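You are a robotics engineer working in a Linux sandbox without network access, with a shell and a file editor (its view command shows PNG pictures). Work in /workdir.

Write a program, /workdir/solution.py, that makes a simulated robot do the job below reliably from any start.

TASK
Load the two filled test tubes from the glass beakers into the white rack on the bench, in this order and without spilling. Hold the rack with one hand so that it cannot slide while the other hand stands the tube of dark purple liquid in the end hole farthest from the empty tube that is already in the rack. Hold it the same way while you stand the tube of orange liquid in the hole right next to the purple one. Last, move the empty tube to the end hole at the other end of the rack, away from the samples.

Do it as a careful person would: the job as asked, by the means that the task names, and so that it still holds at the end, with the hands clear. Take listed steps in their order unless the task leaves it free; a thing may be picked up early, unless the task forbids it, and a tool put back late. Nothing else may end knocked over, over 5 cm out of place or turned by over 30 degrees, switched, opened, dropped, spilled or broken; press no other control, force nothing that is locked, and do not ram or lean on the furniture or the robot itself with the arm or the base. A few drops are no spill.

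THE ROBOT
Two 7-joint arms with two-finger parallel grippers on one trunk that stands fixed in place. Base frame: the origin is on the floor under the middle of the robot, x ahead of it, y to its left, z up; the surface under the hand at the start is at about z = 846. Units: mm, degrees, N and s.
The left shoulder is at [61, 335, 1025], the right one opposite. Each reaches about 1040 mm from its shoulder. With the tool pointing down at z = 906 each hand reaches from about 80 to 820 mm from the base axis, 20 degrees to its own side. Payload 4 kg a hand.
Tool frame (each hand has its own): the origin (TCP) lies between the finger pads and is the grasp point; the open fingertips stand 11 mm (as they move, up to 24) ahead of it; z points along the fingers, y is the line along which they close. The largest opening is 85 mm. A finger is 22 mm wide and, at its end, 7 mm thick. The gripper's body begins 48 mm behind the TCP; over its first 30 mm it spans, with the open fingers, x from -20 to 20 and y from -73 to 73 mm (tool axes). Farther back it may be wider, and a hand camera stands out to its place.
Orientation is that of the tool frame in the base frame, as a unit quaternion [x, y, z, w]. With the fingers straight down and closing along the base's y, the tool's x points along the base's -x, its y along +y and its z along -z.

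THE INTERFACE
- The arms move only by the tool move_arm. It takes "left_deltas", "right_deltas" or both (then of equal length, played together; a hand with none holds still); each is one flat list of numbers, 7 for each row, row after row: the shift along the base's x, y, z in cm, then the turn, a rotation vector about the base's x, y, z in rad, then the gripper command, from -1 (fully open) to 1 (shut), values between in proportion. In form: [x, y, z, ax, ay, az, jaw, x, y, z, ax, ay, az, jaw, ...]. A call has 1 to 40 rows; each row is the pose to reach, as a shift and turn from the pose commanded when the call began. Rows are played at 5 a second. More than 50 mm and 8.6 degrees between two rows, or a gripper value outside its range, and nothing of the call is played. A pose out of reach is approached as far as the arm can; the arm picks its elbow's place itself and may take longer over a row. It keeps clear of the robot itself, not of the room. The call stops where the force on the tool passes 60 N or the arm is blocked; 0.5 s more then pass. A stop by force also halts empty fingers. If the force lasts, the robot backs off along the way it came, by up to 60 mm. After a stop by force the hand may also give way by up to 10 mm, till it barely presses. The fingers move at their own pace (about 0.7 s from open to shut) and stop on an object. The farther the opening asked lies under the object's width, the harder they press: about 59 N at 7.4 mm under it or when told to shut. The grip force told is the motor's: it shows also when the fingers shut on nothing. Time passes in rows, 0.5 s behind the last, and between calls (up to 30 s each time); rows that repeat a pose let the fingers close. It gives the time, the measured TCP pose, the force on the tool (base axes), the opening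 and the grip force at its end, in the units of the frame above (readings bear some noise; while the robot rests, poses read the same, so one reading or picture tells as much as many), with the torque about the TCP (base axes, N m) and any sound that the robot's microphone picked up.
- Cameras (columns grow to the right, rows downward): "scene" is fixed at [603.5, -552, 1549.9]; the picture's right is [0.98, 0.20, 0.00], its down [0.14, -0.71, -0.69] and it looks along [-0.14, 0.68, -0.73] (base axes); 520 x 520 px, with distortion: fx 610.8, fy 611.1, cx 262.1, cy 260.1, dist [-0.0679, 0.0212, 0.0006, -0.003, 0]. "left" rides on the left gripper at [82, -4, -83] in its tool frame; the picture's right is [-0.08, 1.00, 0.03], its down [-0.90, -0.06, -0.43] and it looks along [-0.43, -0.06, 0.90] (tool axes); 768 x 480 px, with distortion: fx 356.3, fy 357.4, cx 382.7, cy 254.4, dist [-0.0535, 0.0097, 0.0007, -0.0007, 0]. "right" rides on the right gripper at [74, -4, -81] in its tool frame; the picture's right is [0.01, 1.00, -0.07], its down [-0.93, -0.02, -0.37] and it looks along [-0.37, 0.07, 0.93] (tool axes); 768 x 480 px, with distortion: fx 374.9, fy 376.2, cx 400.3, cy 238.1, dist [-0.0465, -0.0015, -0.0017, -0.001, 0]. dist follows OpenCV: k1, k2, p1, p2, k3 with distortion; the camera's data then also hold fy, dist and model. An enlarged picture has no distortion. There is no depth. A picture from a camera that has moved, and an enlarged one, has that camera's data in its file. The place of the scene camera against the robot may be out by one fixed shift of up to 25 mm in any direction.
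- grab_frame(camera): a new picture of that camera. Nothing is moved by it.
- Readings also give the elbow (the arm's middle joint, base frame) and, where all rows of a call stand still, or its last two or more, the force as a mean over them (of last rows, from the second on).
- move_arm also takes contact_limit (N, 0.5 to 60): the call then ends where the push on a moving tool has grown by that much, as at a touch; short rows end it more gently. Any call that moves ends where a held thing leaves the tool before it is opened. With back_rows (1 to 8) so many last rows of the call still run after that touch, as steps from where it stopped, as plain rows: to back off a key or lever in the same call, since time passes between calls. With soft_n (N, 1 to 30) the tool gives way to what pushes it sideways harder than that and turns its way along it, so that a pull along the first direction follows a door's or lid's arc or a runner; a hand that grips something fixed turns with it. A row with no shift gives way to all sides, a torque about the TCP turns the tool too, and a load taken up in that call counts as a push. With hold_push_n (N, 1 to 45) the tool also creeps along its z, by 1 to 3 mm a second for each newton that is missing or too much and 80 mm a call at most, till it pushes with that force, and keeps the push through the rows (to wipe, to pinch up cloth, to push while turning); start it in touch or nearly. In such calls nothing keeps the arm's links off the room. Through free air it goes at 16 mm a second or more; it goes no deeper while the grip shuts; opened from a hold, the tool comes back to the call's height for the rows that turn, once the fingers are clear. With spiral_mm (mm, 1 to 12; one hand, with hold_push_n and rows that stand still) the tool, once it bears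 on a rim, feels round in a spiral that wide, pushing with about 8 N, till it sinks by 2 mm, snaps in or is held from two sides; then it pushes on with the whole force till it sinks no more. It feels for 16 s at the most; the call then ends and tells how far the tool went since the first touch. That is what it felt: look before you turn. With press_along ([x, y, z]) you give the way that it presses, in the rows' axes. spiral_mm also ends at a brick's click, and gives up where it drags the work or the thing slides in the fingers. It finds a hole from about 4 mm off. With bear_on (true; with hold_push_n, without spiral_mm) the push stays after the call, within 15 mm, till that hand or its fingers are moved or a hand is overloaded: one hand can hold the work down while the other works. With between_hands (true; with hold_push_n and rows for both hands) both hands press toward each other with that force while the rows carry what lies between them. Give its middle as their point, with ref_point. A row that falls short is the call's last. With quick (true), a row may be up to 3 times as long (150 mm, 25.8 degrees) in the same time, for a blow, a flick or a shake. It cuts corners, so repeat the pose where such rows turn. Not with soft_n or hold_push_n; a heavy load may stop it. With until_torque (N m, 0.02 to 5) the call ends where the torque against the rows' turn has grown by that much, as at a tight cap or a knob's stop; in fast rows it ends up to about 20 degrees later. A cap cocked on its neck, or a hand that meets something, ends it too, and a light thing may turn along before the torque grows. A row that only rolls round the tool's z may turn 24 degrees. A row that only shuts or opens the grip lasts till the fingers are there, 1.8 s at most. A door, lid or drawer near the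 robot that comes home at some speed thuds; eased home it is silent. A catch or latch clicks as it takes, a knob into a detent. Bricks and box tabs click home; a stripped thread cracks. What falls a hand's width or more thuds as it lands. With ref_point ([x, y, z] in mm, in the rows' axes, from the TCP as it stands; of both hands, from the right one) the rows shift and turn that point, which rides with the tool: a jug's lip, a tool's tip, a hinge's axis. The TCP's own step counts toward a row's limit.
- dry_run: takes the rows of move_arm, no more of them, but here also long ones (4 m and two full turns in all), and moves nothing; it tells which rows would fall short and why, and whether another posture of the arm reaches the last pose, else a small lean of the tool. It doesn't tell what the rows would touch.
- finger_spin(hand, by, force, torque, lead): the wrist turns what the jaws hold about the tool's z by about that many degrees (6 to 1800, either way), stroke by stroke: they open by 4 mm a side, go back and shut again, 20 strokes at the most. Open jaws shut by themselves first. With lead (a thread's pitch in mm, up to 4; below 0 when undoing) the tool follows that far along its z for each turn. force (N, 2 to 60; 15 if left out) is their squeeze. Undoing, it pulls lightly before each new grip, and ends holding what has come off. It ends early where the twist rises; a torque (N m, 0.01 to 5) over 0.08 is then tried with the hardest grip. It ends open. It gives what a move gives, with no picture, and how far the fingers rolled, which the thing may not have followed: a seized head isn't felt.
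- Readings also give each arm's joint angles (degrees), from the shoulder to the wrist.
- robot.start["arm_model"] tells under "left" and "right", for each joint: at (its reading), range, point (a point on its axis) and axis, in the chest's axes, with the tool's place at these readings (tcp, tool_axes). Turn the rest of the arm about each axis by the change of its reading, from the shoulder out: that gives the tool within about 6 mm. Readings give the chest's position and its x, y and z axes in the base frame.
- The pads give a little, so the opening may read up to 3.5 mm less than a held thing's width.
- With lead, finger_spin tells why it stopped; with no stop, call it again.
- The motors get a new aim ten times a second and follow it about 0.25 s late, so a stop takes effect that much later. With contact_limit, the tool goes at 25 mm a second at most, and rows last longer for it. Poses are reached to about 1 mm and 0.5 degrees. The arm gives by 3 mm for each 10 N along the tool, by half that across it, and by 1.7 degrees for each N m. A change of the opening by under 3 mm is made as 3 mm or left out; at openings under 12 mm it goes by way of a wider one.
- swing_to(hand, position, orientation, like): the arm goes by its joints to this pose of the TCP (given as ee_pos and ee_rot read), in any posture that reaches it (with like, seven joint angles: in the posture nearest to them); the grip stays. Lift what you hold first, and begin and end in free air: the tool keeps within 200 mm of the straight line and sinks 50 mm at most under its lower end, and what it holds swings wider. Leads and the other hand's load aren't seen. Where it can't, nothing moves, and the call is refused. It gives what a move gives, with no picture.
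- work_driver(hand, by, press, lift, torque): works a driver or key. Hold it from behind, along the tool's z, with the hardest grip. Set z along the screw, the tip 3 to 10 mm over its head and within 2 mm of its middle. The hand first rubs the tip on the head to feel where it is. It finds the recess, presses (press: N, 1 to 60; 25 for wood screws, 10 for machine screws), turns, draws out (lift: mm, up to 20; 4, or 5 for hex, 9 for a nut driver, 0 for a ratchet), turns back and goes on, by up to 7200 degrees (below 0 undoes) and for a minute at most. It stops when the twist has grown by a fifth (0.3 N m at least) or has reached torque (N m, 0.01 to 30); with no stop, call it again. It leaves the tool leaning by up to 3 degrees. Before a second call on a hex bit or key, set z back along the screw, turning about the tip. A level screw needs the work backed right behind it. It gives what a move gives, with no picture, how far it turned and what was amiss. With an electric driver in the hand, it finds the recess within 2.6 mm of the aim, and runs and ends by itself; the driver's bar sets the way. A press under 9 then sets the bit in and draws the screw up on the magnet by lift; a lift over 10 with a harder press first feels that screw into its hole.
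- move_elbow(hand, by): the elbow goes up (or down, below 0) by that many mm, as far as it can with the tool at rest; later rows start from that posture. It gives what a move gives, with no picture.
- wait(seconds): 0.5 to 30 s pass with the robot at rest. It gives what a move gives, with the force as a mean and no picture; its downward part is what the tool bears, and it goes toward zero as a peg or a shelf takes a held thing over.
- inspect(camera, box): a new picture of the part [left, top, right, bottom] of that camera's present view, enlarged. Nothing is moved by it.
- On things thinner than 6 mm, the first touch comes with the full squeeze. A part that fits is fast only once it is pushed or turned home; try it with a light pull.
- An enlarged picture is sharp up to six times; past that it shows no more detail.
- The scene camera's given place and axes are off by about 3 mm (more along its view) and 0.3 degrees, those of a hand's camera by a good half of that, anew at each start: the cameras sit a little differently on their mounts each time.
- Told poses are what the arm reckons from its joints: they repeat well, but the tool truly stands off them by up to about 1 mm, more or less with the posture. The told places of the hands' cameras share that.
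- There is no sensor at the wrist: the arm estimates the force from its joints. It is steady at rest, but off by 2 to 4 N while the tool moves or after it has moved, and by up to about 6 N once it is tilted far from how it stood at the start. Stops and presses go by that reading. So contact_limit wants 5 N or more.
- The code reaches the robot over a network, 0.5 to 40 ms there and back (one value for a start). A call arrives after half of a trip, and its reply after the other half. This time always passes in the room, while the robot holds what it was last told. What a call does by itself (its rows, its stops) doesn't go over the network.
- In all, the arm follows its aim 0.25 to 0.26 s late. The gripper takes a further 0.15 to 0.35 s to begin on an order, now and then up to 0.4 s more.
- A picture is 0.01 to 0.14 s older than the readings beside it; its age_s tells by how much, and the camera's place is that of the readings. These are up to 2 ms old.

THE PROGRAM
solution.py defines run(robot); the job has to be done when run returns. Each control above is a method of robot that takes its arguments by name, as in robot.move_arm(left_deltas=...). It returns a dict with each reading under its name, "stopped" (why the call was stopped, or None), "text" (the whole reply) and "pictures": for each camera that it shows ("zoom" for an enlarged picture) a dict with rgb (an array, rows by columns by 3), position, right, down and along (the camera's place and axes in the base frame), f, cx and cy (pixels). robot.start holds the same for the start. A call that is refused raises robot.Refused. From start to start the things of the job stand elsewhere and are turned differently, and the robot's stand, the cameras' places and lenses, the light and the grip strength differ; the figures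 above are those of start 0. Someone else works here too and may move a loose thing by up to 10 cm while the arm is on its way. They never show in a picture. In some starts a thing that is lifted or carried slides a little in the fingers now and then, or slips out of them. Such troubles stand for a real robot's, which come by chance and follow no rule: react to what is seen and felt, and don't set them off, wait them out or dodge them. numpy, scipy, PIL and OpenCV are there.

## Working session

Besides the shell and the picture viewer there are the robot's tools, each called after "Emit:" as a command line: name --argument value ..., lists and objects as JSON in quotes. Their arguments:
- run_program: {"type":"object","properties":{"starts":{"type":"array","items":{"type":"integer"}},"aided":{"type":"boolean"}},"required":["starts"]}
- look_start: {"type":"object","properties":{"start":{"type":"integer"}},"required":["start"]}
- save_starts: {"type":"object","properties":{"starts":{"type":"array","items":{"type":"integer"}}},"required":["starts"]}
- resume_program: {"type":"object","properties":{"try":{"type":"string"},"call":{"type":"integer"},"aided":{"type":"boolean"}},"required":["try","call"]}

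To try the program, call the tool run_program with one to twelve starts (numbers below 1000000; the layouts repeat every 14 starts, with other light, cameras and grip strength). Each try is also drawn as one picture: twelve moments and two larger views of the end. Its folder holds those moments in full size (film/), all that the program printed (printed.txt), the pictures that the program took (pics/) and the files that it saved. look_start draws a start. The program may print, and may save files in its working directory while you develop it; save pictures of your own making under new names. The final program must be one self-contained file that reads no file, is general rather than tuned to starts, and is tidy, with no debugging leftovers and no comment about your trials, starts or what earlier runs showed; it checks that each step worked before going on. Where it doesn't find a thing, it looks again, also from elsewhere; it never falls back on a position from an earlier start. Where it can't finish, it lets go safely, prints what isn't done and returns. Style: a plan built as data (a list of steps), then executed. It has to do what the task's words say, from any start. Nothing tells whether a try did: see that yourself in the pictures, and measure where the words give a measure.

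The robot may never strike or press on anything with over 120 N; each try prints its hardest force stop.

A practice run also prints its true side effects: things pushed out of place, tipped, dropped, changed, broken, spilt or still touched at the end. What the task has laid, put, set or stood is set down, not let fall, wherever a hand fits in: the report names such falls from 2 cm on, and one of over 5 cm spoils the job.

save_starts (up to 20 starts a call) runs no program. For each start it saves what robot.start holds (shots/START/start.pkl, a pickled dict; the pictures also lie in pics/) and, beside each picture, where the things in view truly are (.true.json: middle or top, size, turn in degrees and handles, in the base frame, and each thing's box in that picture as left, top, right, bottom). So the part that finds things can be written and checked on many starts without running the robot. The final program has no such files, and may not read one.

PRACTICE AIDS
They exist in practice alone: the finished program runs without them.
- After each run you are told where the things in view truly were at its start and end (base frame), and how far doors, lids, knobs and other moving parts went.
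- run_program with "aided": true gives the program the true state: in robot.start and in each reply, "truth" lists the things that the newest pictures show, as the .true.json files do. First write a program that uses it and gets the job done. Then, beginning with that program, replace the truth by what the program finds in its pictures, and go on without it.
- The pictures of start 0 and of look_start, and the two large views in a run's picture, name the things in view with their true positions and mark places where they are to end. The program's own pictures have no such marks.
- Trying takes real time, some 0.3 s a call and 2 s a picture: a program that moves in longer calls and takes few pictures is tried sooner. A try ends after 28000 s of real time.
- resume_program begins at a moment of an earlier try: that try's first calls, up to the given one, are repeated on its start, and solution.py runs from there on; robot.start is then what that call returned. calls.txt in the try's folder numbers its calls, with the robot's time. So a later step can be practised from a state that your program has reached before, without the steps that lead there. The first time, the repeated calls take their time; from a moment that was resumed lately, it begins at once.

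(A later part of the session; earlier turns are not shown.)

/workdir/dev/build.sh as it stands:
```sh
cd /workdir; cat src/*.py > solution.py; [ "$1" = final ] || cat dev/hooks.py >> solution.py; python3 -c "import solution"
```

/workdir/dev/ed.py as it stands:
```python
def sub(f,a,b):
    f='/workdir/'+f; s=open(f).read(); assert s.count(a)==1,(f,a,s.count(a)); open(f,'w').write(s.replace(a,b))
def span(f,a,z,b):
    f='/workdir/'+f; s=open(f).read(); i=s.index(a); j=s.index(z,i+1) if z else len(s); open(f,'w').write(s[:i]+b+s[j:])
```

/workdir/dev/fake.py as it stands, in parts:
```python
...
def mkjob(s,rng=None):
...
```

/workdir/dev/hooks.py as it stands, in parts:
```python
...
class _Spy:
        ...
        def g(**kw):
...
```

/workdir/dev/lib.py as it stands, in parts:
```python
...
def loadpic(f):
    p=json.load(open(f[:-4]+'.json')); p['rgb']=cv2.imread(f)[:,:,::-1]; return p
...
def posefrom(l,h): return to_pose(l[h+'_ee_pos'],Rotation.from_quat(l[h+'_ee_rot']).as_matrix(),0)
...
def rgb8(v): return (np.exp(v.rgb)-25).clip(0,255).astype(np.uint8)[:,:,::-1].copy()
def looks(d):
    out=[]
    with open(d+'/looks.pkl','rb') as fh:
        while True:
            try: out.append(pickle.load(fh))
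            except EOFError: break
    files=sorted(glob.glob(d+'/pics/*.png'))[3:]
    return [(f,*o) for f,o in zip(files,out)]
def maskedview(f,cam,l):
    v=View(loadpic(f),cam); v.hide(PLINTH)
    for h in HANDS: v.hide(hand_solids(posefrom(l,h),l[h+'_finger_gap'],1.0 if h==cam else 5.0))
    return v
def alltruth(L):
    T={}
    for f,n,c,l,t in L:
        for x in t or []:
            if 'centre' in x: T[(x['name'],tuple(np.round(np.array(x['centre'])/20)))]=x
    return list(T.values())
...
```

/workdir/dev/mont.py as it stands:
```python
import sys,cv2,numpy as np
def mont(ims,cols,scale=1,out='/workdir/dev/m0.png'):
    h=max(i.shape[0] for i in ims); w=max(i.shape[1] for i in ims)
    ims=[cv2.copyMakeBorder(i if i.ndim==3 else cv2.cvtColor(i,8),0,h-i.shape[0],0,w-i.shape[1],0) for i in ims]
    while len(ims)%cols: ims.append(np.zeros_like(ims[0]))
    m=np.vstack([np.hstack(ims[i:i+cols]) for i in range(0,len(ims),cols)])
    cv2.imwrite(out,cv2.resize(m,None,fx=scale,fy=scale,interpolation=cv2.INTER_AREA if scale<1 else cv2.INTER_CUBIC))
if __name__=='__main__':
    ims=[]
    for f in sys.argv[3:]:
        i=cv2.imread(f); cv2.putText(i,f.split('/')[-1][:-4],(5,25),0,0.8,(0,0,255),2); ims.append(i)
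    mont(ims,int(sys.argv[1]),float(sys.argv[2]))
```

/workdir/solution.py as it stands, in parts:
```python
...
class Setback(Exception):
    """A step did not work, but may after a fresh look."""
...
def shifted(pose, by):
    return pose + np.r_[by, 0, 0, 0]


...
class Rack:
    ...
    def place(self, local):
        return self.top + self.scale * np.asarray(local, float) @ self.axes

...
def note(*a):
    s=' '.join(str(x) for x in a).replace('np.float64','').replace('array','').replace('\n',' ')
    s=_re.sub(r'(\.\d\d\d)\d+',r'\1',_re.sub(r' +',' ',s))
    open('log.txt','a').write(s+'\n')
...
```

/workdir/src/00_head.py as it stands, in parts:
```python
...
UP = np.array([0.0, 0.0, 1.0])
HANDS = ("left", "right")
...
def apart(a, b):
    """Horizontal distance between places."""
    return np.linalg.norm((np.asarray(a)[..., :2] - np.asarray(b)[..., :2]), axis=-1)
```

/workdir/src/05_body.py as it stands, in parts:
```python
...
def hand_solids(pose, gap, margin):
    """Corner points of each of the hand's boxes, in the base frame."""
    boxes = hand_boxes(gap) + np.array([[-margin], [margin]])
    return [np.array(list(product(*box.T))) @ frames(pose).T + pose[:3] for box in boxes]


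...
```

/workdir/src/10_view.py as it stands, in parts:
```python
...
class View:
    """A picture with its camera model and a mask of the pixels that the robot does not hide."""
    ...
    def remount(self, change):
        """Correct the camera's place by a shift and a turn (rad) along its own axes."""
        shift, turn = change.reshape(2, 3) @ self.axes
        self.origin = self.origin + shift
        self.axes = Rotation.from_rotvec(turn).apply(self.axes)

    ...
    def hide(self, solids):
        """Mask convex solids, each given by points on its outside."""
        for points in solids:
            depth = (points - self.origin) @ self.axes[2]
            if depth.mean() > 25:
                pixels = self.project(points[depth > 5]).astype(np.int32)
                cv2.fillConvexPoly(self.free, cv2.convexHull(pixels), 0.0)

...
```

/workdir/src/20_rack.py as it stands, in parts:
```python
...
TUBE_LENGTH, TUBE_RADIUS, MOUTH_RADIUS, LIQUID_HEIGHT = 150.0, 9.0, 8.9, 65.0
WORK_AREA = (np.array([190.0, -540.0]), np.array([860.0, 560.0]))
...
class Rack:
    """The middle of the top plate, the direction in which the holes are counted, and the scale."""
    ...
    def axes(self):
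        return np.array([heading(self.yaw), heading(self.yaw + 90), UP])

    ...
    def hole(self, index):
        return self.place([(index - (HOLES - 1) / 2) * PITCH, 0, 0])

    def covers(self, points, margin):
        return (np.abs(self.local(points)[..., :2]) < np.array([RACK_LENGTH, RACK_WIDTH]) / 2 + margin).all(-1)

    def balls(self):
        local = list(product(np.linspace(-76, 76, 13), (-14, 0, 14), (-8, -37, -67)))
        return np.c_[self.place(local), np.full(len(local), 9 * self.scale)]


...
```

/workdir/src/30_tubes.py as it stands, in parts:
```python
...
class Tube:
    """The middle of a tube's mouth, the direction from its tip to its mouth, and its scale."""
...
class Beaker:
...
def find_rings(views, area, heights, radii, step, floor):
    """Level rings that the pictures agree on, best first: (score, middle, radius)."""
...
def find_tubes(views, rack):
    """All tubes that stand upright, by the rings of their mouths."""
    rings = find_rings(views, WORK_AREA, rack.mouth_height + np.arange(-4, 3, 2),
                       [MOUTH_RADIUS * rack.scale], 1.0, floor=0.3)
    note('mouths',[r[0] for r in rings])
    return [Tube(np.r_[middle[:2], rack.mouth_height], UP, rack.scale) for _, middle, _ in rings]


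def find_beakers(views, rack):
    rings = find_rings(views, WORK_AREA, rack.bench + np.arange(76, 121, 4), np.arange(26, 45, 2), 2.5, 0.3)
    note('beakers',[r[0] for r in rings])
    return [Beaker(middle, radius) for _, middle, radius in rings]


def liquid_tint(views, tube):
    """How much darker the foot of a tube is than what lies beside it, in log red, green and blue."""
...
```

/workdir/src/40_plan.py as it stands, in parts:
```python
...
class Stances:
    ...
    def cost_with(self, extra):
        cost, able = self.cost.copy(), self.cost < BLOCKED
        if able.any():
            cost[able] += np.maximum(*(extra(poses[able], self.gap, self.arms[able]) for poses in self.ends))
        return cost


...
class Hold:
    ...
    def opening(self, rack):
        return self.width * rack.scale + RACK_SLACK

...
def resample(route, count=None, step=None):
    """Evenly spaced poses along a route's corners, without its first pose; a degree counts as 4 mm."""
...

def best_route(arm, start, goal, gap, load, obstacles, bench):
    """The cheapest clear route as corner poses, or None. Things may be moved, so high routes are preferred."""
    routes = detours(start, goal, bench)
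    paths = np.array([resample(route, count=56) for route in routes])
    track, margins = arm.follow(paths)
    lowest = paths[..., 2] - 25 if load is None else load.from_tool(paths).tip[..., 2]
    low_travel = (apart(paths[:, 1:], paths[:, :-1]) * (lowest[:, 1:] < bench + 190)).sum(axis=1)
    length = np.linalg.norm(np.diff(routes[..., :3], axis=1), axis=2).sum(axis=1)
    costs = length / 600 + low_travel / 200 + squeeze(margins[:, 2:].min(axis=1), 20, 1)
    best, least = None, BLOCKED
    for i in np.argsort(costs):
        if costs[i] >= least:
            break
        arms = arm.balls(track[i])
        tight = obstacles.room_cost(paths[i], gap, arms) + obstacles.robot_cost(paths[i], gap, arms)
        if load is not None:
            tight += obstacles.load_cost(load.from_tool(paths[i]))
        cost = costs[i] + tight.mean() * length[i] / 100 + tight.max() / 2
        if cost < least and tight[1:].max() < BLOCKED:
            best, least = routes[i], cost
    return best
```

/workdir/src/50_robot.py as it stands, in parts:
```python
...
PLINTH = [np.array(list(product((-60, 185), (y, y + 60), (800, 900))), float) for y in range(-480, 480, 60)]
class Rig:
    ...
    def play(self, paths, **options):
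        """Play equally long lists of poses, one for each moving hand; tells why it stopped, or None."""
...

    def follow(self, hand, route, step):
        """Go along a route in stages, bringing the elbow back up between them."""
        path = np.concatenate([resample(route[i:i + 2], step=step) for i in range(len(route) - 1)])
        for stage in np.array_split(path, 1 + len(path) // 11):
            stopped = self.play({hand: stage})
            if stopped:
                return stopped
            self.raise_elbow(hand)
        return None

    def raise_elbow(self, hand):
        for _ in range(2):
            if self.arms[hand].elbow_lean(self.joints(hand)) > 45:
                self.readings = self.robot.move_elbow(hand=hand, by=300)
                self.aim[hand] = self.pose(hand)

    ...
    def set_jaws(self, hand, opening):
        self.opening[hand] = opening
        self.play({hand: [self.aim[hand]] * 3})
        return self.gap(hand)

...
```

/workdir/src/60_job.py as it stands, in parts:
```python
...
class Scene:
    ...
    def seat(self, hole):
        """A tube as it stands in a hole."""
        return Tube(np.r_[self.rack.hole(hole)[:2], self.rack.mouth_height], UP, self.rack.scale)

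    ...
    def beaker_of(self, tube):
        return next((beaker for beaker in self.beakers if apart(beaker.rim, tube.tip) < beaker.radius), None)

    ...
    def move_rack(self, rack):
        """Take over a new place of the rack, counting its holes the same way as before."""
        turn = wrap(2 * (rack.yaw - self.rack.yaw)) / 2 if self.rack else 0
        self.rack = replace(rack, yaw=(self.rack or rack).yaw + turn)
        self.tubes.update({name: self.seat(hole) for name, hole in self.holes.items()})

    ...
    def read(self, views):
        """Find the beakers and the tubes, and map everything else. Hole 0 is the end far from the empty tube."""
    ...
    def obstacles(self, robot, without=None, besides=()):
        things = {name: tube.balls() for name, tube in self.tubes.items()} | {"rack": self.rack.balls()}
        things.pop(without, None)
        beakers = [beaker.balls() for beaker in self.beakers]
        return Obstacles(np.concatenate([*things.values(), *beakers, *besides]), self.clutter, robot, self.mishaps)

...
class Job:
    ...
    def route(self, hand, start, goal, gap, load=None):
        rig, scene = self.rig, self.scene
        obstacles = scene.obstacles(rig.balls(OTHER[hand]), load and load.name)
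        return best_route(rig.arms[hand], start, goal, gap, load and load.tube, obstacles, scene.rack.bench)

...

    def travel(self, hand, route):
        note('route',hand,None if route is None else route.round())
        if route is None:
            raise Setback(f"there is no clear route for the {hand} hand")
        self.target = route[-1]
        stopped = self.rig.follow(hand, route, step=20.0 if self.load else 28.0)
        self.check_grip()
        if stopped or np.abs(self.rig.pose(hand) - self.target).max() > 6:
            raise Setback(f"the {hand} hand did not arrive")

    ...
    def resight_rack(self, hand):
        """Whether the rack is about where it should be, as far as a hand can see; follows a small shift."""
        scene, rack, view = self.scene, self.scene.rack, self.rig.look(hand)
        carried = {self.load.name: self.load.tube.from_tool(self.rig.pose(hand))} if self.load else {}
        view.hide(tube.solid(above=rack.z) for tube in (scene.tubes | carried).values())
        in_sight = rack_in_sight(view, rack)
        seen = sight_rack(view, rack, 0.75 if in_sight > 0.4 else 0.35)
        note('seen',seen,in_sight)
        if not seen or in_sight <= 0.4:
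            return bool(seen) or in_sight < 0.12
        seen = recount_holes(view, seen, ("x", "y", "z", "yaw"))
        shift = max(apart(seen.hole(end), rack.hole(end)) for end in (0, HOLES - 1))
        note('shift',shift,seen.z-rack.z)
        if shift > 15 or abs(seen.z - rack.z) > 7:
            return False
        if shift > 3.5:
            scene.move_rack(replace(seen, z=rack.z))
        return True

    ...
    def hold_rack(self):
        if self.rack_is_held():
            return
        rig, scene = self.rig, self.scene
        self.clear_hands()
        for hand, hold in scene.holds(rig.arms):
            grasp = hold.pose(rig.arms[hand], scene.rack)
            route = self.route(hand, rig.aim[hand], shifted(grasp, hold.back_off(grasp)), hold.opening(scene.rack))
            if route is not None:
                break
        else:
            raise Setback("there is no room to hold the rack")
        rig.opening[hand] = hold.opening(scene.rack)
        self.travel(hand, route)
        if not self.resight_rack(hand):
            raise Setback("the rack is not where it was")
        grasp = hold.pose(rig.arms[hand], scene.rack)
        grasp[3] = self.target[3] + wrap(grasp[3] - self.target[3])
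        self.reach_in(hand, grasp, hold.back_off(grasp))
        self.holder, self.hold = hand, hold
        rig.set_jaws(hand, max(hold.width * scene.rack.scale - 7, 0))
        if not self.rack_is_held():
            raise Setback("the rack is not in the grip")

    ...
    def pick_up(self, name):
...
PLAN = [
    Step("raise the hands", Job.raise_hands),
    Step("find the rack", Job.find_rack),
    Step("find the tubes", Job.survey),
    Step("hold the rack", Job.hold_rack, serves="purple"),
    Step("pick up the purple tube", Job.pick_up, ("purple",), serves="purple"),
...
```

View /workdir/dev/m0.png

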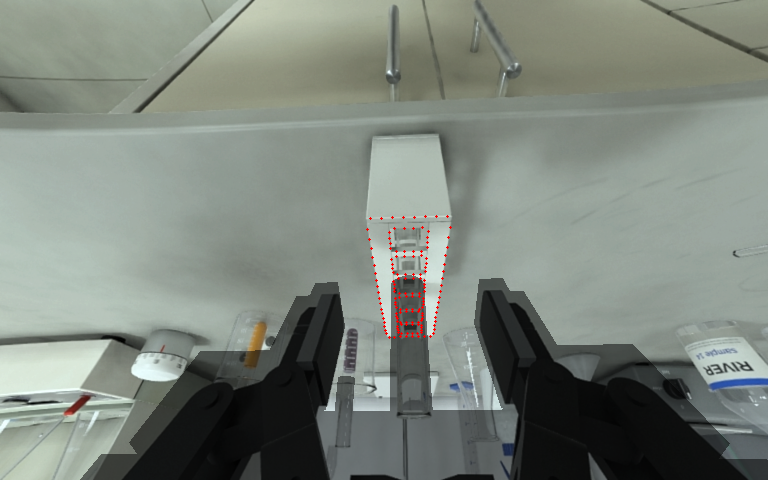

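```bash
cd /workdir/dev && cat > s13.py <<'E'
import re,glob,sys,numpy as np,ast
for d in sorted(sum((glob.glob('/workdir/runs/'+a+'*') for a in sys.argv[1:]),[])):
    out=[]; on=False
    for l in open(d+'/log.txt'):
        if l.startswith('way'): g=re.search(r'tilt=(\d+), lead=(-?\d+)',l).groups()
        if l.startswith('held'): on=True; seq=[]; m=[float(x) for x in re.findall(r'-?\d+\.\d*',l)[:3]]; t=np.radians(int(g[0])); ex=(abs(m[0]*np.cos(t)+m[2]*np.sin(t)),)
        if l.startswith('short') and on: on=False; out.append('%s,%s e%.0f:'%(*g,*ex)+' '.join(seq))
        if on and l.startswith(' #') and 'move_arm' in l:
            p=np.array(ast.literal_eval(re.search(r"\('[lr]', (\[.*?\])",l).group(1)))
            for x in re.findall(r"\('tube', (-?\d+), (-?\d+), (\d+), (\d+)\)",l):
                q=np.array(x[:3],float)
                if np.hypot(*(q-p)[:2])<20 and 40<p[2]-q[2]<95: seq.append('%.0f/%.0f/%s'%(np.hypot(*(q-p)[:2]),p[2]-q[2],x[3]))
            seq=seq[:1]+seq[1:][-1:]
    print(d[-7:],' | '.join(out))
E
python3 s13.py 010
cat > s14.py <<'E'
from lib import *
for d in sorted(sum((glob.glob('/workdir/runs/'+a+'*') for a in sys.argv[1:]),[])):
    f0=sorted(glob.glob(d+'/scene*.pkl'))[0]; S=pickle.load(open(f0,'rb')); rack=Rack(*S['rack']); n0=int(f0.split('scene')[-1][:-4]); V=[]
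    L=[x for x in looks(d) if x[1]<=n0][-16:]
    for f,n,c,l,t in L:
        v=maskedview(f,c,l); v.remount(S['m'][c]); V.append(v)
    T=alltruth(L)
    nm=lambda p:min([t for t in T if 'size' in t and 'rack' not in t['name']],key=lambda t:apart(t['centre'],p))['name'][-6:]
    R=find_rings(V, WORK_AREA, rack.mouth_height + np.arange(-4, 3, 2),[MOUTH_RADIUS * rack.scale], 1.0, floor=0.12)
    B=find_rings(V, WORK_AREA, rack.bench + np.arange(76, 121, 4), np.arange(26, 45, 2), 2.5, 0.15)
    print(d[-7:],'M',*['%d'%(100*r[0]) for r in R[:5]],'B',*['%d %s'%(100*r[0],nm(r[1])) for r in B[:5]],*[liquid_tint(V,Tube(m,UP,rack.scale)) for m in S['M'] if not rack.covers(m,0)],flush=True)
E
(python3 s14.py 010_start2[0-5] & python3 s14.py 010_start2[6-9] 010_start3; wait)
```

```text
start20 20,0 e2:1/64/0 2/64/0 | 12,0 e1:2/65/0 2/65/0 | 20,0 e2:2/65/0 3/64/0
start21 28,0 e3:4/64/0 3/63/0 | 12,0 e1:1/64/1 0/63/0 | 20,0 e2:1/64/0 2/63/0
start22 20,0 e2:2/56/1 1/55/0 | 12,-4 e3:1/55/0 1/55/0 | 12,0 e1:1/56/0 2/56/0
start23 28,0 e3:4/65/0 4/65/0 | 28,4 e7:7/66/0 8/65/0 | 28,0 e3:3/65/0 3/65/0
start24 28,0 e3:3/54/1 2/53/1 | 12,-4 e3:1/55/0 2/55/0 | 20,0 e2:2/55/0 2/54/0
start25 28,0 e3:3/66/0 3/63/1 | 12,0 e1:0/67/0 1/66/0 | 28,0 e3:3/66/0 2/65/0
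start26 36,0 e3:4/56/0 4/56/0 | 20,4 e6:6/57/1 5/56/0 | 28,0 e3:3/56/0 3/56/1
start27 28,0 e3:2/64/0 2/63/0 | 12,-4 e3:3/65/0 4/64/0 | 20,0 e2:2/64/0 2/64/0
start28 20,0 e2:2/62/0 2/64/0 | 12,0 e1:1/63/1 1/63/0 | 20,0 e2:2/64/0 1/64/0
start29 20,0 e2:1/54/0 1/54/0 | 12,-4 e3:3/54/0 3/54/0 | 20,0 e2:1/53/0 1/54/0
start30 20,0 e2:2/65/0 2/65/0 | 12,-4 e3:3/66/1 3/65/0 | 20,0 e2:2/64/0 2/65/0
start31 28,0 e3:4/61/0 3/61/0 | 28,4 e7:7/61/0 8/60/0 | 28,0 e3:3/61/0 3/60/0
start26 M 48 47 46 13 13 B 41 t tube 40 t tube 32 le cap 26 le cap 17  timer [0.44 0.48 0.45] [-0.12  0.06  0.28]
start20 M 50 47 46 19 15 B 41 beaker 40 t tube 28 cap 24 le cap 19  timer [-0.03  0.27  0.53] [0.42 0.45 0.41]
start27 M 47 46 43 13 12 B 43 t tube 39 t tube 28 le cap 28 le cap 16  timer [0.36 0.38 0.35] [-0.11  0.09  0.38]
start21 M 46 44 44 15 12 B 44 t tube 43 t tube 32 ar lid 25 le cap 24 le cap [0.44 0.45 0.43] [-0.11  0.14  0.37]
start28 M 51 49 43 13 12 B 43 t tube 43 t tube 32 cap 23 le cap 18  timer [-0.2   0.    0.26] [0.45 0.47 0.44]
start22 M 45 41 38 19 18 B 45 t tube 41 t tube 25 le cap 25 le cap 17  timer [0.52 0.54 0.49] [-0.17  0.11  0.45]
start29 M 52 47 39 21 17 B 47 beaker 44 t tube 30 le cap 20  timer 16  timer [-0.04  0.22  0.43] [0.48 0.52 0.48]
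start23 M 54 50 47 16 15 B 44 t tube 44 t tube 28 le cap 23  timer 18  timer [-0.07  0.22  0.56] [0.47 0.52 0.47]
start30 M 48 45 44 16 14 B 44 t tube 44 t tube 31 cap 24 le cap 21 cap [0.54 0.56 0.52] [-0.11  0.14  0.4 ]
start24 M 48 46 43 17 15 B 45 t tube 40 t tube 31 le cap 23 le cap 21  timer [-0.07  0.2   0.58] [0.46 0.49 0.47]
start31 M 53 50 48 15 13 B 50 t tube 47 t tube 37 cap 23  timer 20  flask [0.48 0.5  0.45] [-0.2  -0.01  0.37]
start25 M 44 44 42 14 14 B 45 t tube 41 t tube 31 cap 19  timer 17 cap [0.52 0.56 0.5 ] [-0.15  0.1   0.33]
```

```bash
cd /workdir/dev && cat > s15.py <<'E'
from lib import *
for d in sorted(sum((glob.glob('/workdir/runs/'+a+'*') for a in sys.argv[1:]),[])):
    seen={}
    for f,n,c,l,t in looks(d):
        for x in t or []:
            if 'centre' in x and x['name']!='test tube':
                P=seen.setdefault(x['name'],[]); q=[p for p in P if apart(p[0],x['centre'])<6]
                if q: q[0][2]=n
                else: P.append([x['centre'],n,n])
    print(d[-11:],[(k,a,b) for k,P in seen.items() for a in P for b in P if a[2]<b[1] and apart(a[0],b[0])<110 and b[1]>36])
E
python3 s15.py 006 007 009 010
```

```text
/006_start3 []
/006_start9 []
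/007_start0 []
/007_start1 []
007_start10 []
007_start11 []
007_start12 []
007_start13 []
/007_start2 []
/007_start4 []
/007_start5 []
/007_start6 []
/007_start7 []
/007_start8 []
009_start10 []
009_start12 []
009_start13 []
009_start14 []
009_start15 []
009_start19 []
/009_start6 []
/009_start7 []
/009_start8 []
010_start20 []
010_start21 []
010_start22 []
010_start23 []
010_start24 []
010_start25 []
010_start26 []
010_start27 []
010_start28 []
010_start29 []
010_start30 []
010_start31 []
```

```bash
cd /workdir && python3 - <<'E'
import sys; sys.path.insert(0,'dev')
from ed import *
f='src/60_job.py'
sub(f,"0.75 if in_sight > 0.4 else 0.35","0.55 if in_sight > 0.4 else 0.35")
sub('src/30_tubes.py',"1.0, floor=0.3)","1.0, floor=0.26)")
sub('src/30_tubes.py',"np.arange(26, 45, 2), 2.5, 0.3)","np.arange(26, 45, 2), 2.5, 0.25)")
span('src/50_robot.py','    def follow','    def raise_elbow','''    def follow(self, hand, route, step, **options):
        """Go along a route in stages, bringing the elbow back up between them."""
        path = np.concatenate([resample(route[i:i + 2], step=step) for i in range(len(route) - 1)])
        for stage in np.array_split(path, 1 + len(path) // 11):
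            stopped = self.play({hand: stage}, **options)
            if stopped:
                return stopped
            self.raise_elbow(hand)
        return None

''')
sub(f,'''    def travel(self, hand, route):''','''    def travel(self, hand, route, **options):''')
sub(f,'''step=20.0 if self.load else 28.0)''','''20.0 if self.load else 28.0, **options)''')
sub('src/40_plan.py','''def best_route(''','''def split_route(route, z):
    """A route that ends below a height, cut in two where it last comes down to that height."""
    last = max(np.flatnonzero(route[:, 2] > z), default=0)
    part = np.clip((route[last, 2] - z) / max(route[last, 2] - route[last + 1, 2], 1e-6), 0, 1)
    cut = route[last] + part * (route[last + 1] - route[last])
    return np.vstack([route[:last + 1], cut]), np.vstack([cut, route[last + 1:]])


def best_route(''')
sub(f,'''        self.travel(hand, route)
        if not self.resight_rack(hand):
            raise Setback("the rack is not where it was")
''','''        above_tubes, among_tubes = split_route(route, scene.rack.mouth_height + 45)
        for part, options in ((above_tubes, {}), (among_tubes, {"contact_limit": 15})):
            self.travel(hand, part, **options)
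            if not self.resight_rack(hand):
                raise Setback("the rack is not where it was")
''')
open('dev/faults.py','w').write('''
_once=set()
def _lay(job):
    P={0:(479,-27),1:(443,152),2:(403,45),3:(478,67),4:(470,45),5:(437,81),6:(421,38),7:(463,-96),8:(536,177),9:(555,129),10:(393,21),11:(376,160),13:(369,148)}
    if not hasattr(job,'lay'): job.lay=min(P,key=lambda k:apart(P[k],job.scene.rack.top))
    return job.lay
def _fault(job,key):
    if key in FAULTS.get(_lay(job),()) and key not in _once: _once.add(key); note('!',key); return True
def _wrap(name,pre=None,post=None):
    f=getattr(Job,name)
    def g(job,*a):
        if pre: pre(job,*a)
        r=f(job,*a)
        if post: post(job,*a)
        return r
    setattr(Job,name,g)
    for i,s in enumerate(PLAN):
        if s.action is f: PLAN[i]=replace(s,action=g)
def _mv(job,dx,dy,dyaw=0):
    r=job.scene.rack; job.scene.move_rack(Rack(*r.place([dx,dy,0]),r.yaw+dyaw,r.scale))
def _prehold(job):
    if _fault(job,'rack far'): _mv(job,20,55,12)
    elif _fault(job,'rack pitch'): _mv(job,26,2)
    elif _fault(job,'rack near'): _mv(job,5,-7,3)
def _prepick(job,name):
    t=job.scene.tubes[name]
    if _fault(job,name+' far'):
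        d=np.array([-55,10,0]); b=job.scene.beaker_of(t); job.scene.beakers.append(Beaker(b.rim+d,b.radius)); job.scene.tubes[name]=replace(t,mouth=t.mouth+d)
    for h in (25,45,80):
        if _fault(job,name+' drop%d'%h):
            mv=job.rig.move
            def m(hand,goal,**k):
                if job.load:
                    del job.rig.move; mv(hand,shifted(job.rig.aim[hand],h*UP),**k); job.rig.set_jaws(hand,24); job.rig.set_jaws(hand,0); return 'slip'
                return mv(hand,goal,**k)
            job.rig.move=m
def _prestand(job,name):
    if _fault(job,name+' rack far'): _mv(job,10,60,10)
    for d in (8,-8,14):
        if _fault(job,name+' slide%d'%d):
            l=job.load; job.load=replace(l,tube=replace(l.tube,mouth=l.tube.mouth+d*np.cross([0,1,0],l.tube.axis)))
    if _fault(job,name+' unhold'): job.rig.set_jaws(job.holder,job.hold.opening(job.scene.rack))
_wrap('hold_rack',_prehold); _wrap('pick_up',_prepick); _wrap('stand_tube',_prestand)
''')
E
sh dev/build.sh; cat dev/faults.py >> solution.py; cat >> solution.py <<'E'
FAULTS={0:('rack far','rack pitch','rack near','purple slide8','orange unhold'),1:('purple far','orange slide-8','empty drop45','empty rack far'),5:('purple drop45',),13:('purple slide14','orange drop80')}
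E
```

```text
(no output)
```

Emit:
run_program --starts '[0,1,5,13]' --aided true

```text
start 0: the program ran to its end; ended at 468 s after 272 calls; force stops 0; side effects: none; picture: runs/011_start0/film.png
truly, at the start (base frame, mm): test tube rack middle [479.0, -27.0, 886.0], turned 176.0 degrees; test tube middle [691.0, -35.0, 929.0], turned -90.0 degrees; first rack hole top [548.0, -32.0, 850.0], turned 176.0 degrees; test tube middle [658.0, -172.0, 929.0], turned -90.0 degrees; second rack hole top [520.0, -30.0, 850.0], turned 176.0 degrees; test tube middle [465.0, -26.0, 929.0], turned 176.0 degrees; sixth rack hole top [411.0, -22.0, 850.0], turned 176.0 degrees; cap middle [566.0, -355.0, 982.0], turned -26.0 degrees; conical flask middle [641.0, 180.0, 918.0], turned -36.0 degrees; lab bottle middle [566.0, -355.0, 918.0], turned -26.0 degrees; lab beaker middle [691.0, -33.0, 893.0], turned -90.0 degrees; lab beaker middle [658.0, -170.0, 893.0], turned -90.0 degrees; cap middle [838.0, -20.0, 982.0], turned -30.0 degrees
truly, at the end (base frame, mm): test tube rack middle [479.0, -27.0, 886.0], turned 175.0 degrees; test tube middle [546.0, -32.0, 929.0], turned -101.0 degrees; first rack hole top [548.0, -32.0, 850.0], turned 175.0 degrees; test tube middle [522.0, -30.0, 929.0], turned -117.0 degrees; second rack hole top [521.0, -30.0, 850.0], turned 175.0 degrees; test tube middle [410.0, -22.0, 929.0], turned 170.0 degrees; sixth rack hole top [411.0, -21.0, 850.0], turned 175.0 degrees; cap middle [566.0, -355.0, 982.0], turned -26.0 degrees; lab bottle middle [566.0, -355.0, 918.0], turned -26.0 degrees; conical flask middle [641.0, 180.0, 918.0], turned -36.0 degrees; bottle cap middle [728.0, 548.0, 1002.0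], turned -108.0 degrees; lab beaker middle [658.0, -170.0, 893.0], turned -90.0 degrees; stirring rod middle [455.0, 562.0, 850.0], turned -124.0 degrees; bottle cap middle [686.0, 639.0, 1002.0], turned -53.0 degrees
truly, parts that move: distiller power switch turns from 0 (shut) to 50 (open) degrees: -0 at the start, -0 to -0 on the way, -0 at the end; dial turns from 0 (shut) to 355 (open) degrees: 0 at the start, 0 to 0 on the way, 0 at the end; first heat key slides from 0 (shut) to 2 (open) mm: -0 at the start, -0 to -0 on the way, -0 at the end; burette stopcock turns from 0 (shut) to 90 (open) degrees: 0 at the start, 0 to 0 on the way, 0 at the end
Could not hold the rack: the rack is not where it was.
Could not hold the rack: the rack is not where it was.
Could not stand the orange tube next to the purple one: the rack is no longer in the grip.
The rack is loaded.

start 1: the program ran to its end; ended at 363 s after 221 calls; force stops 0; side effects: tube is still touched; picture: runs/011_start1/film.png
truly, at the start (base frame, mm): test tube rack middle [443.0, 152.0, 776.0], turned 32.0 degrees; test tube middle [695.0, -15.0, 814.0], turned -89.0 degrees; first rack hole top [392.0, 120.0, 745.0], turned 32.0 degrees; test tube middle [671.0, -136.0, 814.0], turned -89.0 degrees; second rack hole top [412.0, 133.0, 745.0], turned 32.0 degrees; test tube middle [453.0, 159.0, 814.0], turned 32.0 degrees; sixth rack hole top [494.0, 185.0, 745.0], turned 32.0 degrees; wash bottle middle [710.0, 243.0, 832.0], turned -118.0 degrees; lab beaker middle [670.0, -135.0, 785.0], turned -89.0 degrees; conical flask middle [663.0, 94.0, 806.0], turned -98.0 degrees; stirring rod middle [407.0, 490.0, 744.0], turned -98.0 degrees; lab beaker middle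 [695.0, -14.0, 785.0], turned -89.0 degrees; sample bottle middle [706.0, 476.0, 813.0], turned -101.0 degrees; bottle cap middle [676.0, 577.0, 881.0], turned -90.0 degrees; dial middle [756.0, -226.0, 784.0], turned to 0.0 degrees (shut 0.0, open 355.0)
truly, at the end (base frame, mm): test tube rack middle [443.0, 151.0, 776.0], turned 33.0 degrees; test tube middle [388.0, 120.0, 814.0], turned -79.0 degrees; first rack hole top [392.0, 119.0, 745.0], turned 33.0 degrees; test tube middle [413.0, 133.0, 814.0], turned -79.0 degrees; second rack hole top [412.0, 132.0, 745.0], turned 33.0 degrees; test tube middle [453.0, 157.0, 898.0], turned -5.0 degrees; sixth rack hole top [494.0, 184.0, 745.0], turned 33.0 degrees; conical flask middle [663.0, 94.0, 806.0], turned -98.0 degrees; wash bottle middle [710.0, 243.0, 832.0], turned -118.0 degrees; lab beaker middle [695.0, -14.0, 785.0], turned -89.0 degrees; bottle cap middle [706.0, 476.0, 881.0], turned -101.0 degrees; stirring rod middle [407.0, 490.0, 744.0], turned -98.0 degrees; lab beaker middle [670.0, -135.0, 785.0], turned -89.0 degrees; bottle cap middle [676.0, 577.0, 881.0], turned -90.0 degrees; sample bottle middle [706.0, 476.0, 813.0], turned -101.0 degrees
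truly, parts that move: dial turns from 0 (shut) to 355 (open) degrees: 0 at the start, 0 to 0 on the way, 0 at the end; distiller power switch turns from 0 (shut) to 50 (open) degrees: -0 at the start, -0 to -0 on the way, -0 at the end; first heat key slides from 0 (shut) to 1 (open) mm: -0 at the start, -0 to -0 on the way, -0 at the end; stop volume dial turns from 0 (shut) to 120 (open) degrees: 0 at the start, 0 to 0 on the way, 0 at the end; burette stopcock turns from 0 (shut) to 90 (open) degrees: 0 at the start, 0 to 0 on the way, 0 at the end; second heat key slides from 0 (shut) to 1 (open) mm: -0 at the start, -0 to -0 on the way, -0 at the end
Could not pick up the purple tube: the purple tube is not where it was.
Could not pick up the empty tube: the empty tube is not in the grip.
Could not stand the empty tube in the other end hole: there is no clear route for the right hand.
Could not withdraw: there is no clear route for the right hand.
Could not withdraw: there is no clear route for the right hand.
Could not withdraw: there is no clear route for the right hand.
Could not withdraw: there is no clear route for the right hand.
Could not withdraw: there is no clear route for the right hand.
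Could not withdraw: there is no clear route for the right hand.
Not done: standing the empty tube in its hole.

start 5: the program ran to its end; ended at 313 s after 184 calls; force stops 0; side effects: none; picture: runs/011_start5/film.png
truly, at the start (base frame, mm): test tube rack middle [437.0, 81.0, 812.0], turned 117.0 degrees; test tube middle [633.0, -154.0, 852.0], turned -96.0 degrees; first rack hole top [465.0, 24.0, 779.0], turned 117.0 degrees; test tube middle [591.0, -277.0, 852.0], turned -96.0 degrees; second rack hole top [453.0, 47.0, 779.0], turned 117.0 degrees; test tube middle [431.0, 92.0, 852.0], turned 117.0 degrees; sixth rack hole top [408.0, 137.0, 779.0], turned 117.0 degrees; measuring flask middle [612.0, 203.0, 878.0], turned 168.0 degrees; stirring rod middle [456.0, 358.0, 779.0], turned -89.0 degrees; bottle cap middle [717.0, 361.0, 913.0], turned -78.0 degrees; bottle cap middle [683.0, 456.0, 913.0], turned -130.0 degrees; sample bottle middle [717.0, 361.0, 846.0], turned -78.0 degrees; sample bottle middle [683.0, 456.0, 846.0], turned -130.0 degrees; lab beaker middle [592.0, -275.0, 819.0], turned -96.0 degrees; lab beaker middle [633.0, -153.0, 819.0], turned -96.0 degrees; cap middle [754.0, -242.0, 900.0], turned 126.0 degrees
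truly, at the end (base frame, mm): test tube rack middle [436.0, 81.0, 812.0], turned 116.0 degrees; test tube middle [464.0, 24.0, 852.0], turned -104.0 degrees; first rack hole top [465.0, 24.0, 779.0], turned 116.0 degrees; test tube middle [453.0, 46.0, 852.0], turned -69.0 degrees; second rack hole top [453.0, 47.0, 779.0], turned 116.0 degrees; test tube middle [408.0, 136.0, 852.0], turned 111.0 degrees; sixth rack hole top [408.0, 137.0, 779.0], turned 116.0 degrees; stirring rod middle [456.0, 358.0, 779.0], turned -89.0 degrees; bottle cap middle [683.0, 456.0, 913.0], turned -130.0 degrees; bottle cap middle [717.0, 361.0, 913.0], turned -78.0 degrees; lab beaker middle [592.0, -275.0, 819.0], turned -96.0 degrees; measuring flask middle [612.0, 203.0, 878.0], turned 168.0 degrees; dial middle [663.0, -382.0, 823.0], turned to 0.0 degrees (shut 0.0, open 355.0); distiller power switch middle [633.0, -548.0, 866.0], turned to -0.0 degrees (shut 0.0, open 50.0); cap middle [754.0, -242.0, 900.0], turned 126.0 degrees; sample bottle middle [683.0, 456.0, 846.0], turned -130.0 degrees
truly, parts that move: dial turns from 0 (shut) to 355 (open) degrees: 0 at the start, 0 to 0 on the way, 0 at the end; distiller power switch turns from 0 (shut) to 50 (open) degrees: -0 at the start, -0 to -0 on the way, -0 at the end; first heat key slides from 0 (shut) to 1 (open) mm: -0 at the start, -0 to -0 on the way, -0 at the end; burette stopcock turns from 0 (shut) to 90 (open) degrees: 0 at the start, 0 to 0 on the way, 0 at the end
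Could not pick up the purple tube: the purple tube is not in the grip.
The rack is loaded.

start 13: the program ran to its end; ended at 693 s after 385 calls; force stops 0; side effects: none; picture: runs/011_start13/film.png
truly, at the start (base frame, mm): test tube rack middle [369.0, 148.0, 884.0], turned 19.0 degrees; test tube middle [611.0, -122.0, 928.0], turned -92.0 degrees; first rack hole top [304.0, 126.0, 848.0], turned 19.0 degrees; test tube middle [574.0, -258.0, 928.0], turned -92.0 degrees; second rack hole top [330.0, 135.0, 848.0], turned 19.0 degrees; test tube middle [382.0, 153.0, 928.0], turned 19.0 degrees; sixth rack hole top [435.0, 171.0, 848.0], turned 19.0 degrees; bottle cap middle [525.0, 363.0, 994.0], turned -122.0 degrees; spare bottle middle [525.0, 363.0, 921.0], turned -122.0 degrees; lab beaker middle [611.0, -120.0, 898.0], turned -92.0 degrees; bottle cap middle [649.0, 455.0, 994.0], turned -109.0 degrees; lab beaker middle [574.0, -256.0, 898.0], turned -92.0 degrees; cap middle [511.0, -405.0, 980.0], turned 49.0 degrees; conical flask middle [634.0, 115.0, 918.0], turned -114.0 degrees; sample bottle middle [649.0, 455.0, 921.0], turned -109.0 degrees; lab bottle middle [511.0, -405.0, 916.0], turned 49.0 degrees
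truly, at the end (base frame, mm): test tube rack middle [370.0, 150.0, 884.0], turned 19.0 degrees; test tube middle [308.0, 128.0, 928.0], turned -93.0 degrees; first rack hole top [305.0, 128.0, 848.0], turned 19.0 degrees; test tube middle [574.0, -258.0, 928.0], turned -92.0 degrees; second rack hole top [331.0, 137.0, 848.0], turned 19.0 degrees; test tube middle [383.0, 155.0, 928.0], turned 19.0 degrees; sixth rack hole top [435.0, 173.0, 848.0], turned 19.0 degrees; bottle cap middle [525.0, 363.0, 994.0], turned -122.0 degrees; cap middle [511.0, -405.0, 980.0], turned 49.0 degrees; spare bottle middle [525.0, 363.0, 921.0], turned -122.0 degrees; lab bottle middle [511.0, -405.0, 916.0], turned 49.0 degrees; lab beaker middle [574.0, -256.0, 898.0], turned -92.0 degrees; distiller power switch middle [638.0, -551.0, 943.0], turned to -0.0 degrees (shut 0.0, open 50.0); dial middle [688.0, -370.0, 893.0], turned to 0.0 degrees (shut 0.0, open 355.0); lab beaker middle [611.0, -120.0, 898.0], turned -92.0 degrees; conical flask middle [634.0, 115.0, 918.0], turned -114.0 degrees
truly, parts that move: distiller power switch turns from 0 (shut) to 50 (open) degrees: -0 at the start, -0 to -0 on the way, -0 at the end; dial turns from 0 (shut) to 355 (open) degrees: 0 at the start, 0 to 0 on the way, 0 at the end; burette stopcock turns from 0 (shut) to 90 (open) degrees: 0 at the start, 0 to 0 on the way, 0 at the end; stirrer plate stir dial turns from 0 (shut) to 180 (open) degrees: 0 at the start, 0 to 0 on the way, 0 at the end
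Could not stand the purple tube in the far end hole: the purple tube is not seen in its hole.
Could not pick up the orange tube: there is no room to move the orange tube.
Could not pick up the orange tube: there is no room to move the orange tube.
Could not pick up the orange tube: there is no room to move the orange tube.
Could not pick up the orange tube: there is no room to move the orange tube.
Could not pick up the orange tube: there is no room to move the orange tube.
Could not pick up the orange tube: there is no room to move the orange tube.
Not done: standing the orange, empty tube in its hole.
```

```bash
cd /workdir && python3 dev/sum.py 011
```

```text
011_start0 n 272 S11/11 B43,41,34,31 M54,52,47 ! rack far noseen 0.81 SETBACK the rack is not where it was S10/10 B45,42,34,31 M54,50,44 ! rack pitch shift 27.299 0.447 SETBACK the rack is not where it was S12/12 B47,42,33,31 M55,53,48 ! rack near shift 12.476 0.319 r74 ! purple slide8 18.4/18.0 s75.6  s75.0  s0.8 r74 r69 ! orange unhold SETBACK the rack is no longer in the grip 19.2/64.4/18.0/17.6 s-3.3 S11/11 B44,43,35,30 M55,51,50 r75 18.0/17.6 s-2.2 r74 r75 19.2 s-0.1 r76 
011_start1 n 221 S8/8 B47,45,27 M50,43,41 ! purple far r0 SETBACK the purple tube is not where it was S9/9 B49,46,31 M47,47,41 r68 16.4 s-0.1 r66 r69 ! orange slide-8 15.6 s66.4  s0.7 r72 ! empty drop45 r72 SETBACK the empty tube is not in the grip S8/8 B50,48,27 M45,43,36 r75 ! empty rack far SETBACK there is no clear route for the right hand SETBACK there is no clear route for the right hand SETBACK there is no clear route for the right hand SETBACK there is no clear route for the right hand SETBACK there is no clear route for the right hand SETBACK there is no clear route for the right hand SETBACK there is no clear route for the right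 hand 
011_start13 n 385 S7/7 B40,39,28,27 M43,38,38 r76 ! purple slide14 18.8 s74.2  s73.7  s72.6  s72.6  s0.2 r55 SETBACK the purple tube is not seen in its hole S7/7 B43,38,30,30 M43,42,28 ! orange drop80 SETBACK there is no room to move the orange tube S7/7 B45,40,27,26 M44,39,33 SETBACK there is no room to move the orange tube S7/7 B42,36,27,27 M43,43,27 SETBACK there is no room to move the orange tube S7/7 B45,39,30,29 M41,40,26 SETBACK there is no room to move the orange tube S7/7 B46,42,30,27 M46,43,30 SETBACK there is no room to move the orange tube S7/7 B44,38,28,26 M45,41,29 SETBACK there is no room to move the orange tube 
011_start5 n 184 S11/11 B44,41,30,29 M50,50,43 ! purple drop45 r66 SETBACK the purple tube is not in the grip S11/11 B45,41,31,29 M50,49,44 r77 17.5 s0.0 r75 r68 17.5 s-0.4 r69 r72 16.4 s0.2 r70 
```

```bash
cd /workdir/dev && cat > s16.py <<'E'
from lib import *
for d in sorted(sum((glob.glob('/workdir/runs/'+a+'*') for a in sys.argv[1:]),[])):
    f0=max(glob.glob(d+'/scene*.pkl'),key=lambda f:int(f.split('scene')[-1][:-4])); S=pickle.load(open(f0,'rb')); rack=Rack(*S['rack']); n0=int(f0.split('scene')[-1][:-4]); V=[]
    txt=open(d+'/log.txt').read()
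    if '== check' in txt: n1=int(txt.split('== check')[1].split('#')[1].split()[0]); L=[x for x in looks(d) if x[1]>=n1]
    else: L=[x for x in looks(d) if x[1]<=n0][-16:]
    out=[]
    for f,n,c,l,t in L:
        v=maskedview(f,c,l); v.remount(S['m'][c]); row=[]
        for h in range(6):
            m=np.r_[rack.hole(h)[:2],rack.mouth_height]
            R=find_rings([v],(m[:2]-26,m[:2]+26),[m[2]],MOUTH_RADIUS*rack.scale*np.array([.96,1,1.04]),0.4,0.05)
            row.append(int(100*max([r[0] for r in R if apart(r[1],m)<12],default=0)))
        out.append(','.join(map(str,row)))
    print(d[-7:],*out,flush=True)
E
python3 s16.py 010 011_start13; grep -A4 "empty rack far" ../runs/011_start1/log.txt | cut -c1-200;  grep -E "^way empty" ../runs/011_start1/log.txt | cut -c1-200
```

```text
start20 60,58,14,11,0,70 67,65,22,13,0,53
start21 57,58,13,0,0,0 68,71,0,0,0,77
start22 73,74,35,25,32,70
start23 75,75,19,12,20,65
start24 64,64,10,0,11,68
start25 68,76,29,0,29,40
start26 78,78,17,20,27,73
start27 0,0,0,0,27,82
start28 15,59,0,0,0,61 66,65,0,12,18,69
start29 77,74,19,23,22,77
start30 69,65,0,9,0,69
start31 65,64,0,24,0,77
start13 0,0,29,75,23,36 27,13,11,74,11,0 0,22,24,77,31,0 0,0,0,0,0,0 0,0,45,0,0,0 0,0,0,0,0,0 0,0,0,0,0,0 0,0,0,0,0,0 0,0,0,0,0,0 0,0,0,0,0,0 0,0,0,0,0,0 0,0,0,0,0,0 0,0,0,0,0,0 0,0,0,0,0,0 0,0,0,63,0,30 0,0,10,59,10,0
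! empty rack far
route right None
SETBACK there is no clear route for the right hand
== withdraw
route right None
way empty 0.004 Grip(tilt=20, lead=0) [451.66 156.66 867.91 45. 20. -0. ] [491.73 182.6 951.84 47.75 20. -0. ] left
way empty 0.007 Grip(tilt=20, lead=0) [451.17 156.51 868.03 15. 20. 0. ] [490.91 182.48 951.77 17.51 20. 0. ] right
```

```bash
cd /workdir; sed -n '/== check/,$p' runs/010_start27/log.txt | cut -c1-150; ls runs/010_start27/pics | wc -l; ls runs/011_start13/pics | wc -l; grep -c grab_frame runs/011_start13/log.txt; cd dev; cat > s17.py <<'E'
from fake import *
job,R=mkjob(1); sc=job.scene; sc.holes.update(purple=0,orange=1); sc.move_rack(sc.rack); job.holder='left'; job.pick_up('empty'); job.holder=None
r=sc.rack; sc.move_rack(Rack(*r.place([10,60,0]),r.yaw+10,r.scale))
rig,load=job.rig,job.load
places = sc.places(rig.arms[load.hand], load.name, sc.seat(5), [load.grip]); print(places.cost,places.cost_with(sc.obstacles(rig.balls('left')).robot_cost))
E
python3 s17.py
```

```text
== check the loaded rack
 # 117 move_arm 218.7 ('l', [399.4, 229.7, 1199.1], 85.3, [-1.5, -1.8, 0.8], [5, -14, -10, 96, 0, 69, -5]) ('r', [369.9, -189.7, 1199.0], 85.3, [-1.4,
 # 118 grab_frame left 
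ring [(np.float32(0.417), ([-3.4, 0.2, 0. ])), (np.float32(0.341), ([-8.6, 17.4, 0. ]))]
ring [(np.float32(0.649), ([-1. , 1.4, 0. ])), (np.float32(0.399), ([ 21.4, -10.2, 0. ]))]
ring [(np.float32(0.824), ([-0.2, -1.4, 0. ])), (np.float32(0.361), ([-18.2, -4.2, 0. ]))]
== rest the hands
 # 119 move_arm 220.6 ('l', [430.0, 330.5, 1199.1], 85.3, [-1.4, -1.9, 0.3], [0, 0, 0, 80, 0, 88, 0]) ('r', [430.7, -330.5, 1199.7], 85.3, [0.9, -1.1,
 # 120 swing_to 221.3 ('l', [429.9, 330.1, 1199.0], 85.3, [-1.2, -1.9, 0.2], [0, 0, 0, 80, 0, 88, 0]) 
 # 121 swing_to 223.1 ('r', [430.5, -330.0, 1199.7], 85.3, [0.6, -0.8, 0.3], [22, -1, 22, 80, 0, 88, 0]) 
cpu 26.785
64
292
143
[ 0.    0.    0.    0.    0.    0.    0.5  77.94 81.   80.33 79.15 81.   81.   81.   80.36 81.   80.63 80.69 81.   77.94  0.13  0.    0.    0.  ] [51.31 51.44 51.67 51.5  51.47 51.54 52.03 77.94 81.   80.33 79.15 81.   81.   81.   80.36 81.   80.63 80.69 81.   77.94 53.39 52.86 52.09 51.57]
```

```bash
cd /workdir/dev && cat > s18.py <<'E'
from lib import *
d='/workdir/runs/010_start27'; S=pickle.load(open(glob.glob(d+'/scene*.pkl')[0],'rb'))
f,n,c,l,t=looks(d)[-1]; ims=[]
for k in (0,1):
    v=View(loadpic(f),c)
    if k: v.remount(S['m'][c])
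    v.hide(PLINTH)
    for h in HANDS:
        so=hand_solids(posefrom(l,h),l[h+'_finger_gap'],1.0 if h==c else 5.0); v.hide(so); print([int(((p-v.origin)@v.axes[2]).mean()) for p in so])
    im=rgb8(v); im[v.free<0.5,0]=200; ims.append(cv2.resize(im,None,fx=.7,fy=.7))
cv2.imwrite('m0.png',np.hstack(ims))
done=set()
for d in sorted(glob.glob('/workdir/runs/010*')+glob.glob('/workdir/runs/007*')):
    k=int(d.split('start')[-1])%14
    if k in done: continue
    done.add(k); T=alltruth(looks(d)); b=[t for t in T if t['name']=='test tube rack'][0]['foot_top_z'][0]
    print(k,int(b),[(t['name'],*map(int,t['centre'][:2]),int(t.get('foot_top_z',[0,t['centre'][2]])[1]-b)) for t in T if t.get('foot_top_z',[0,t['centre'][2]])[1]-b>230 and t['name']!='test tube' and t['centre'][0]<800 and abs(t['centre'][1])<750])
E
python3 s18.py
```

```text
[98, 92, 69, 104, 98, 76, 47, 40, 38, -55, 34, -53, -16, -15]
[75, 68, 45, 79, 73, 50, 22, 15, 13, -81, 8, -78, -41, -39]
[98, 91, 68, 103, 98, 75, 46, 40, 38, -55, 34, -53, -17, -16]
[73, 66, 43, 77, 71, 49, 20, 14, 11, -82, 7, -79, -42, -40]
0 846 []
1 741 []
10 775 []
11 851 []
12 755 []
13 844 [('water hose', 783, -578, 402)]
2 852 []
4 745 [('measuring cylinder', 629, -42, 242)]
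5 775 []
6 831 []
7 852 []
8 762 [('measuring cylinder', 613, 272, 236)]
9 835 [('measuring cylinder', 794, -58, 277)]
3 844 []
```

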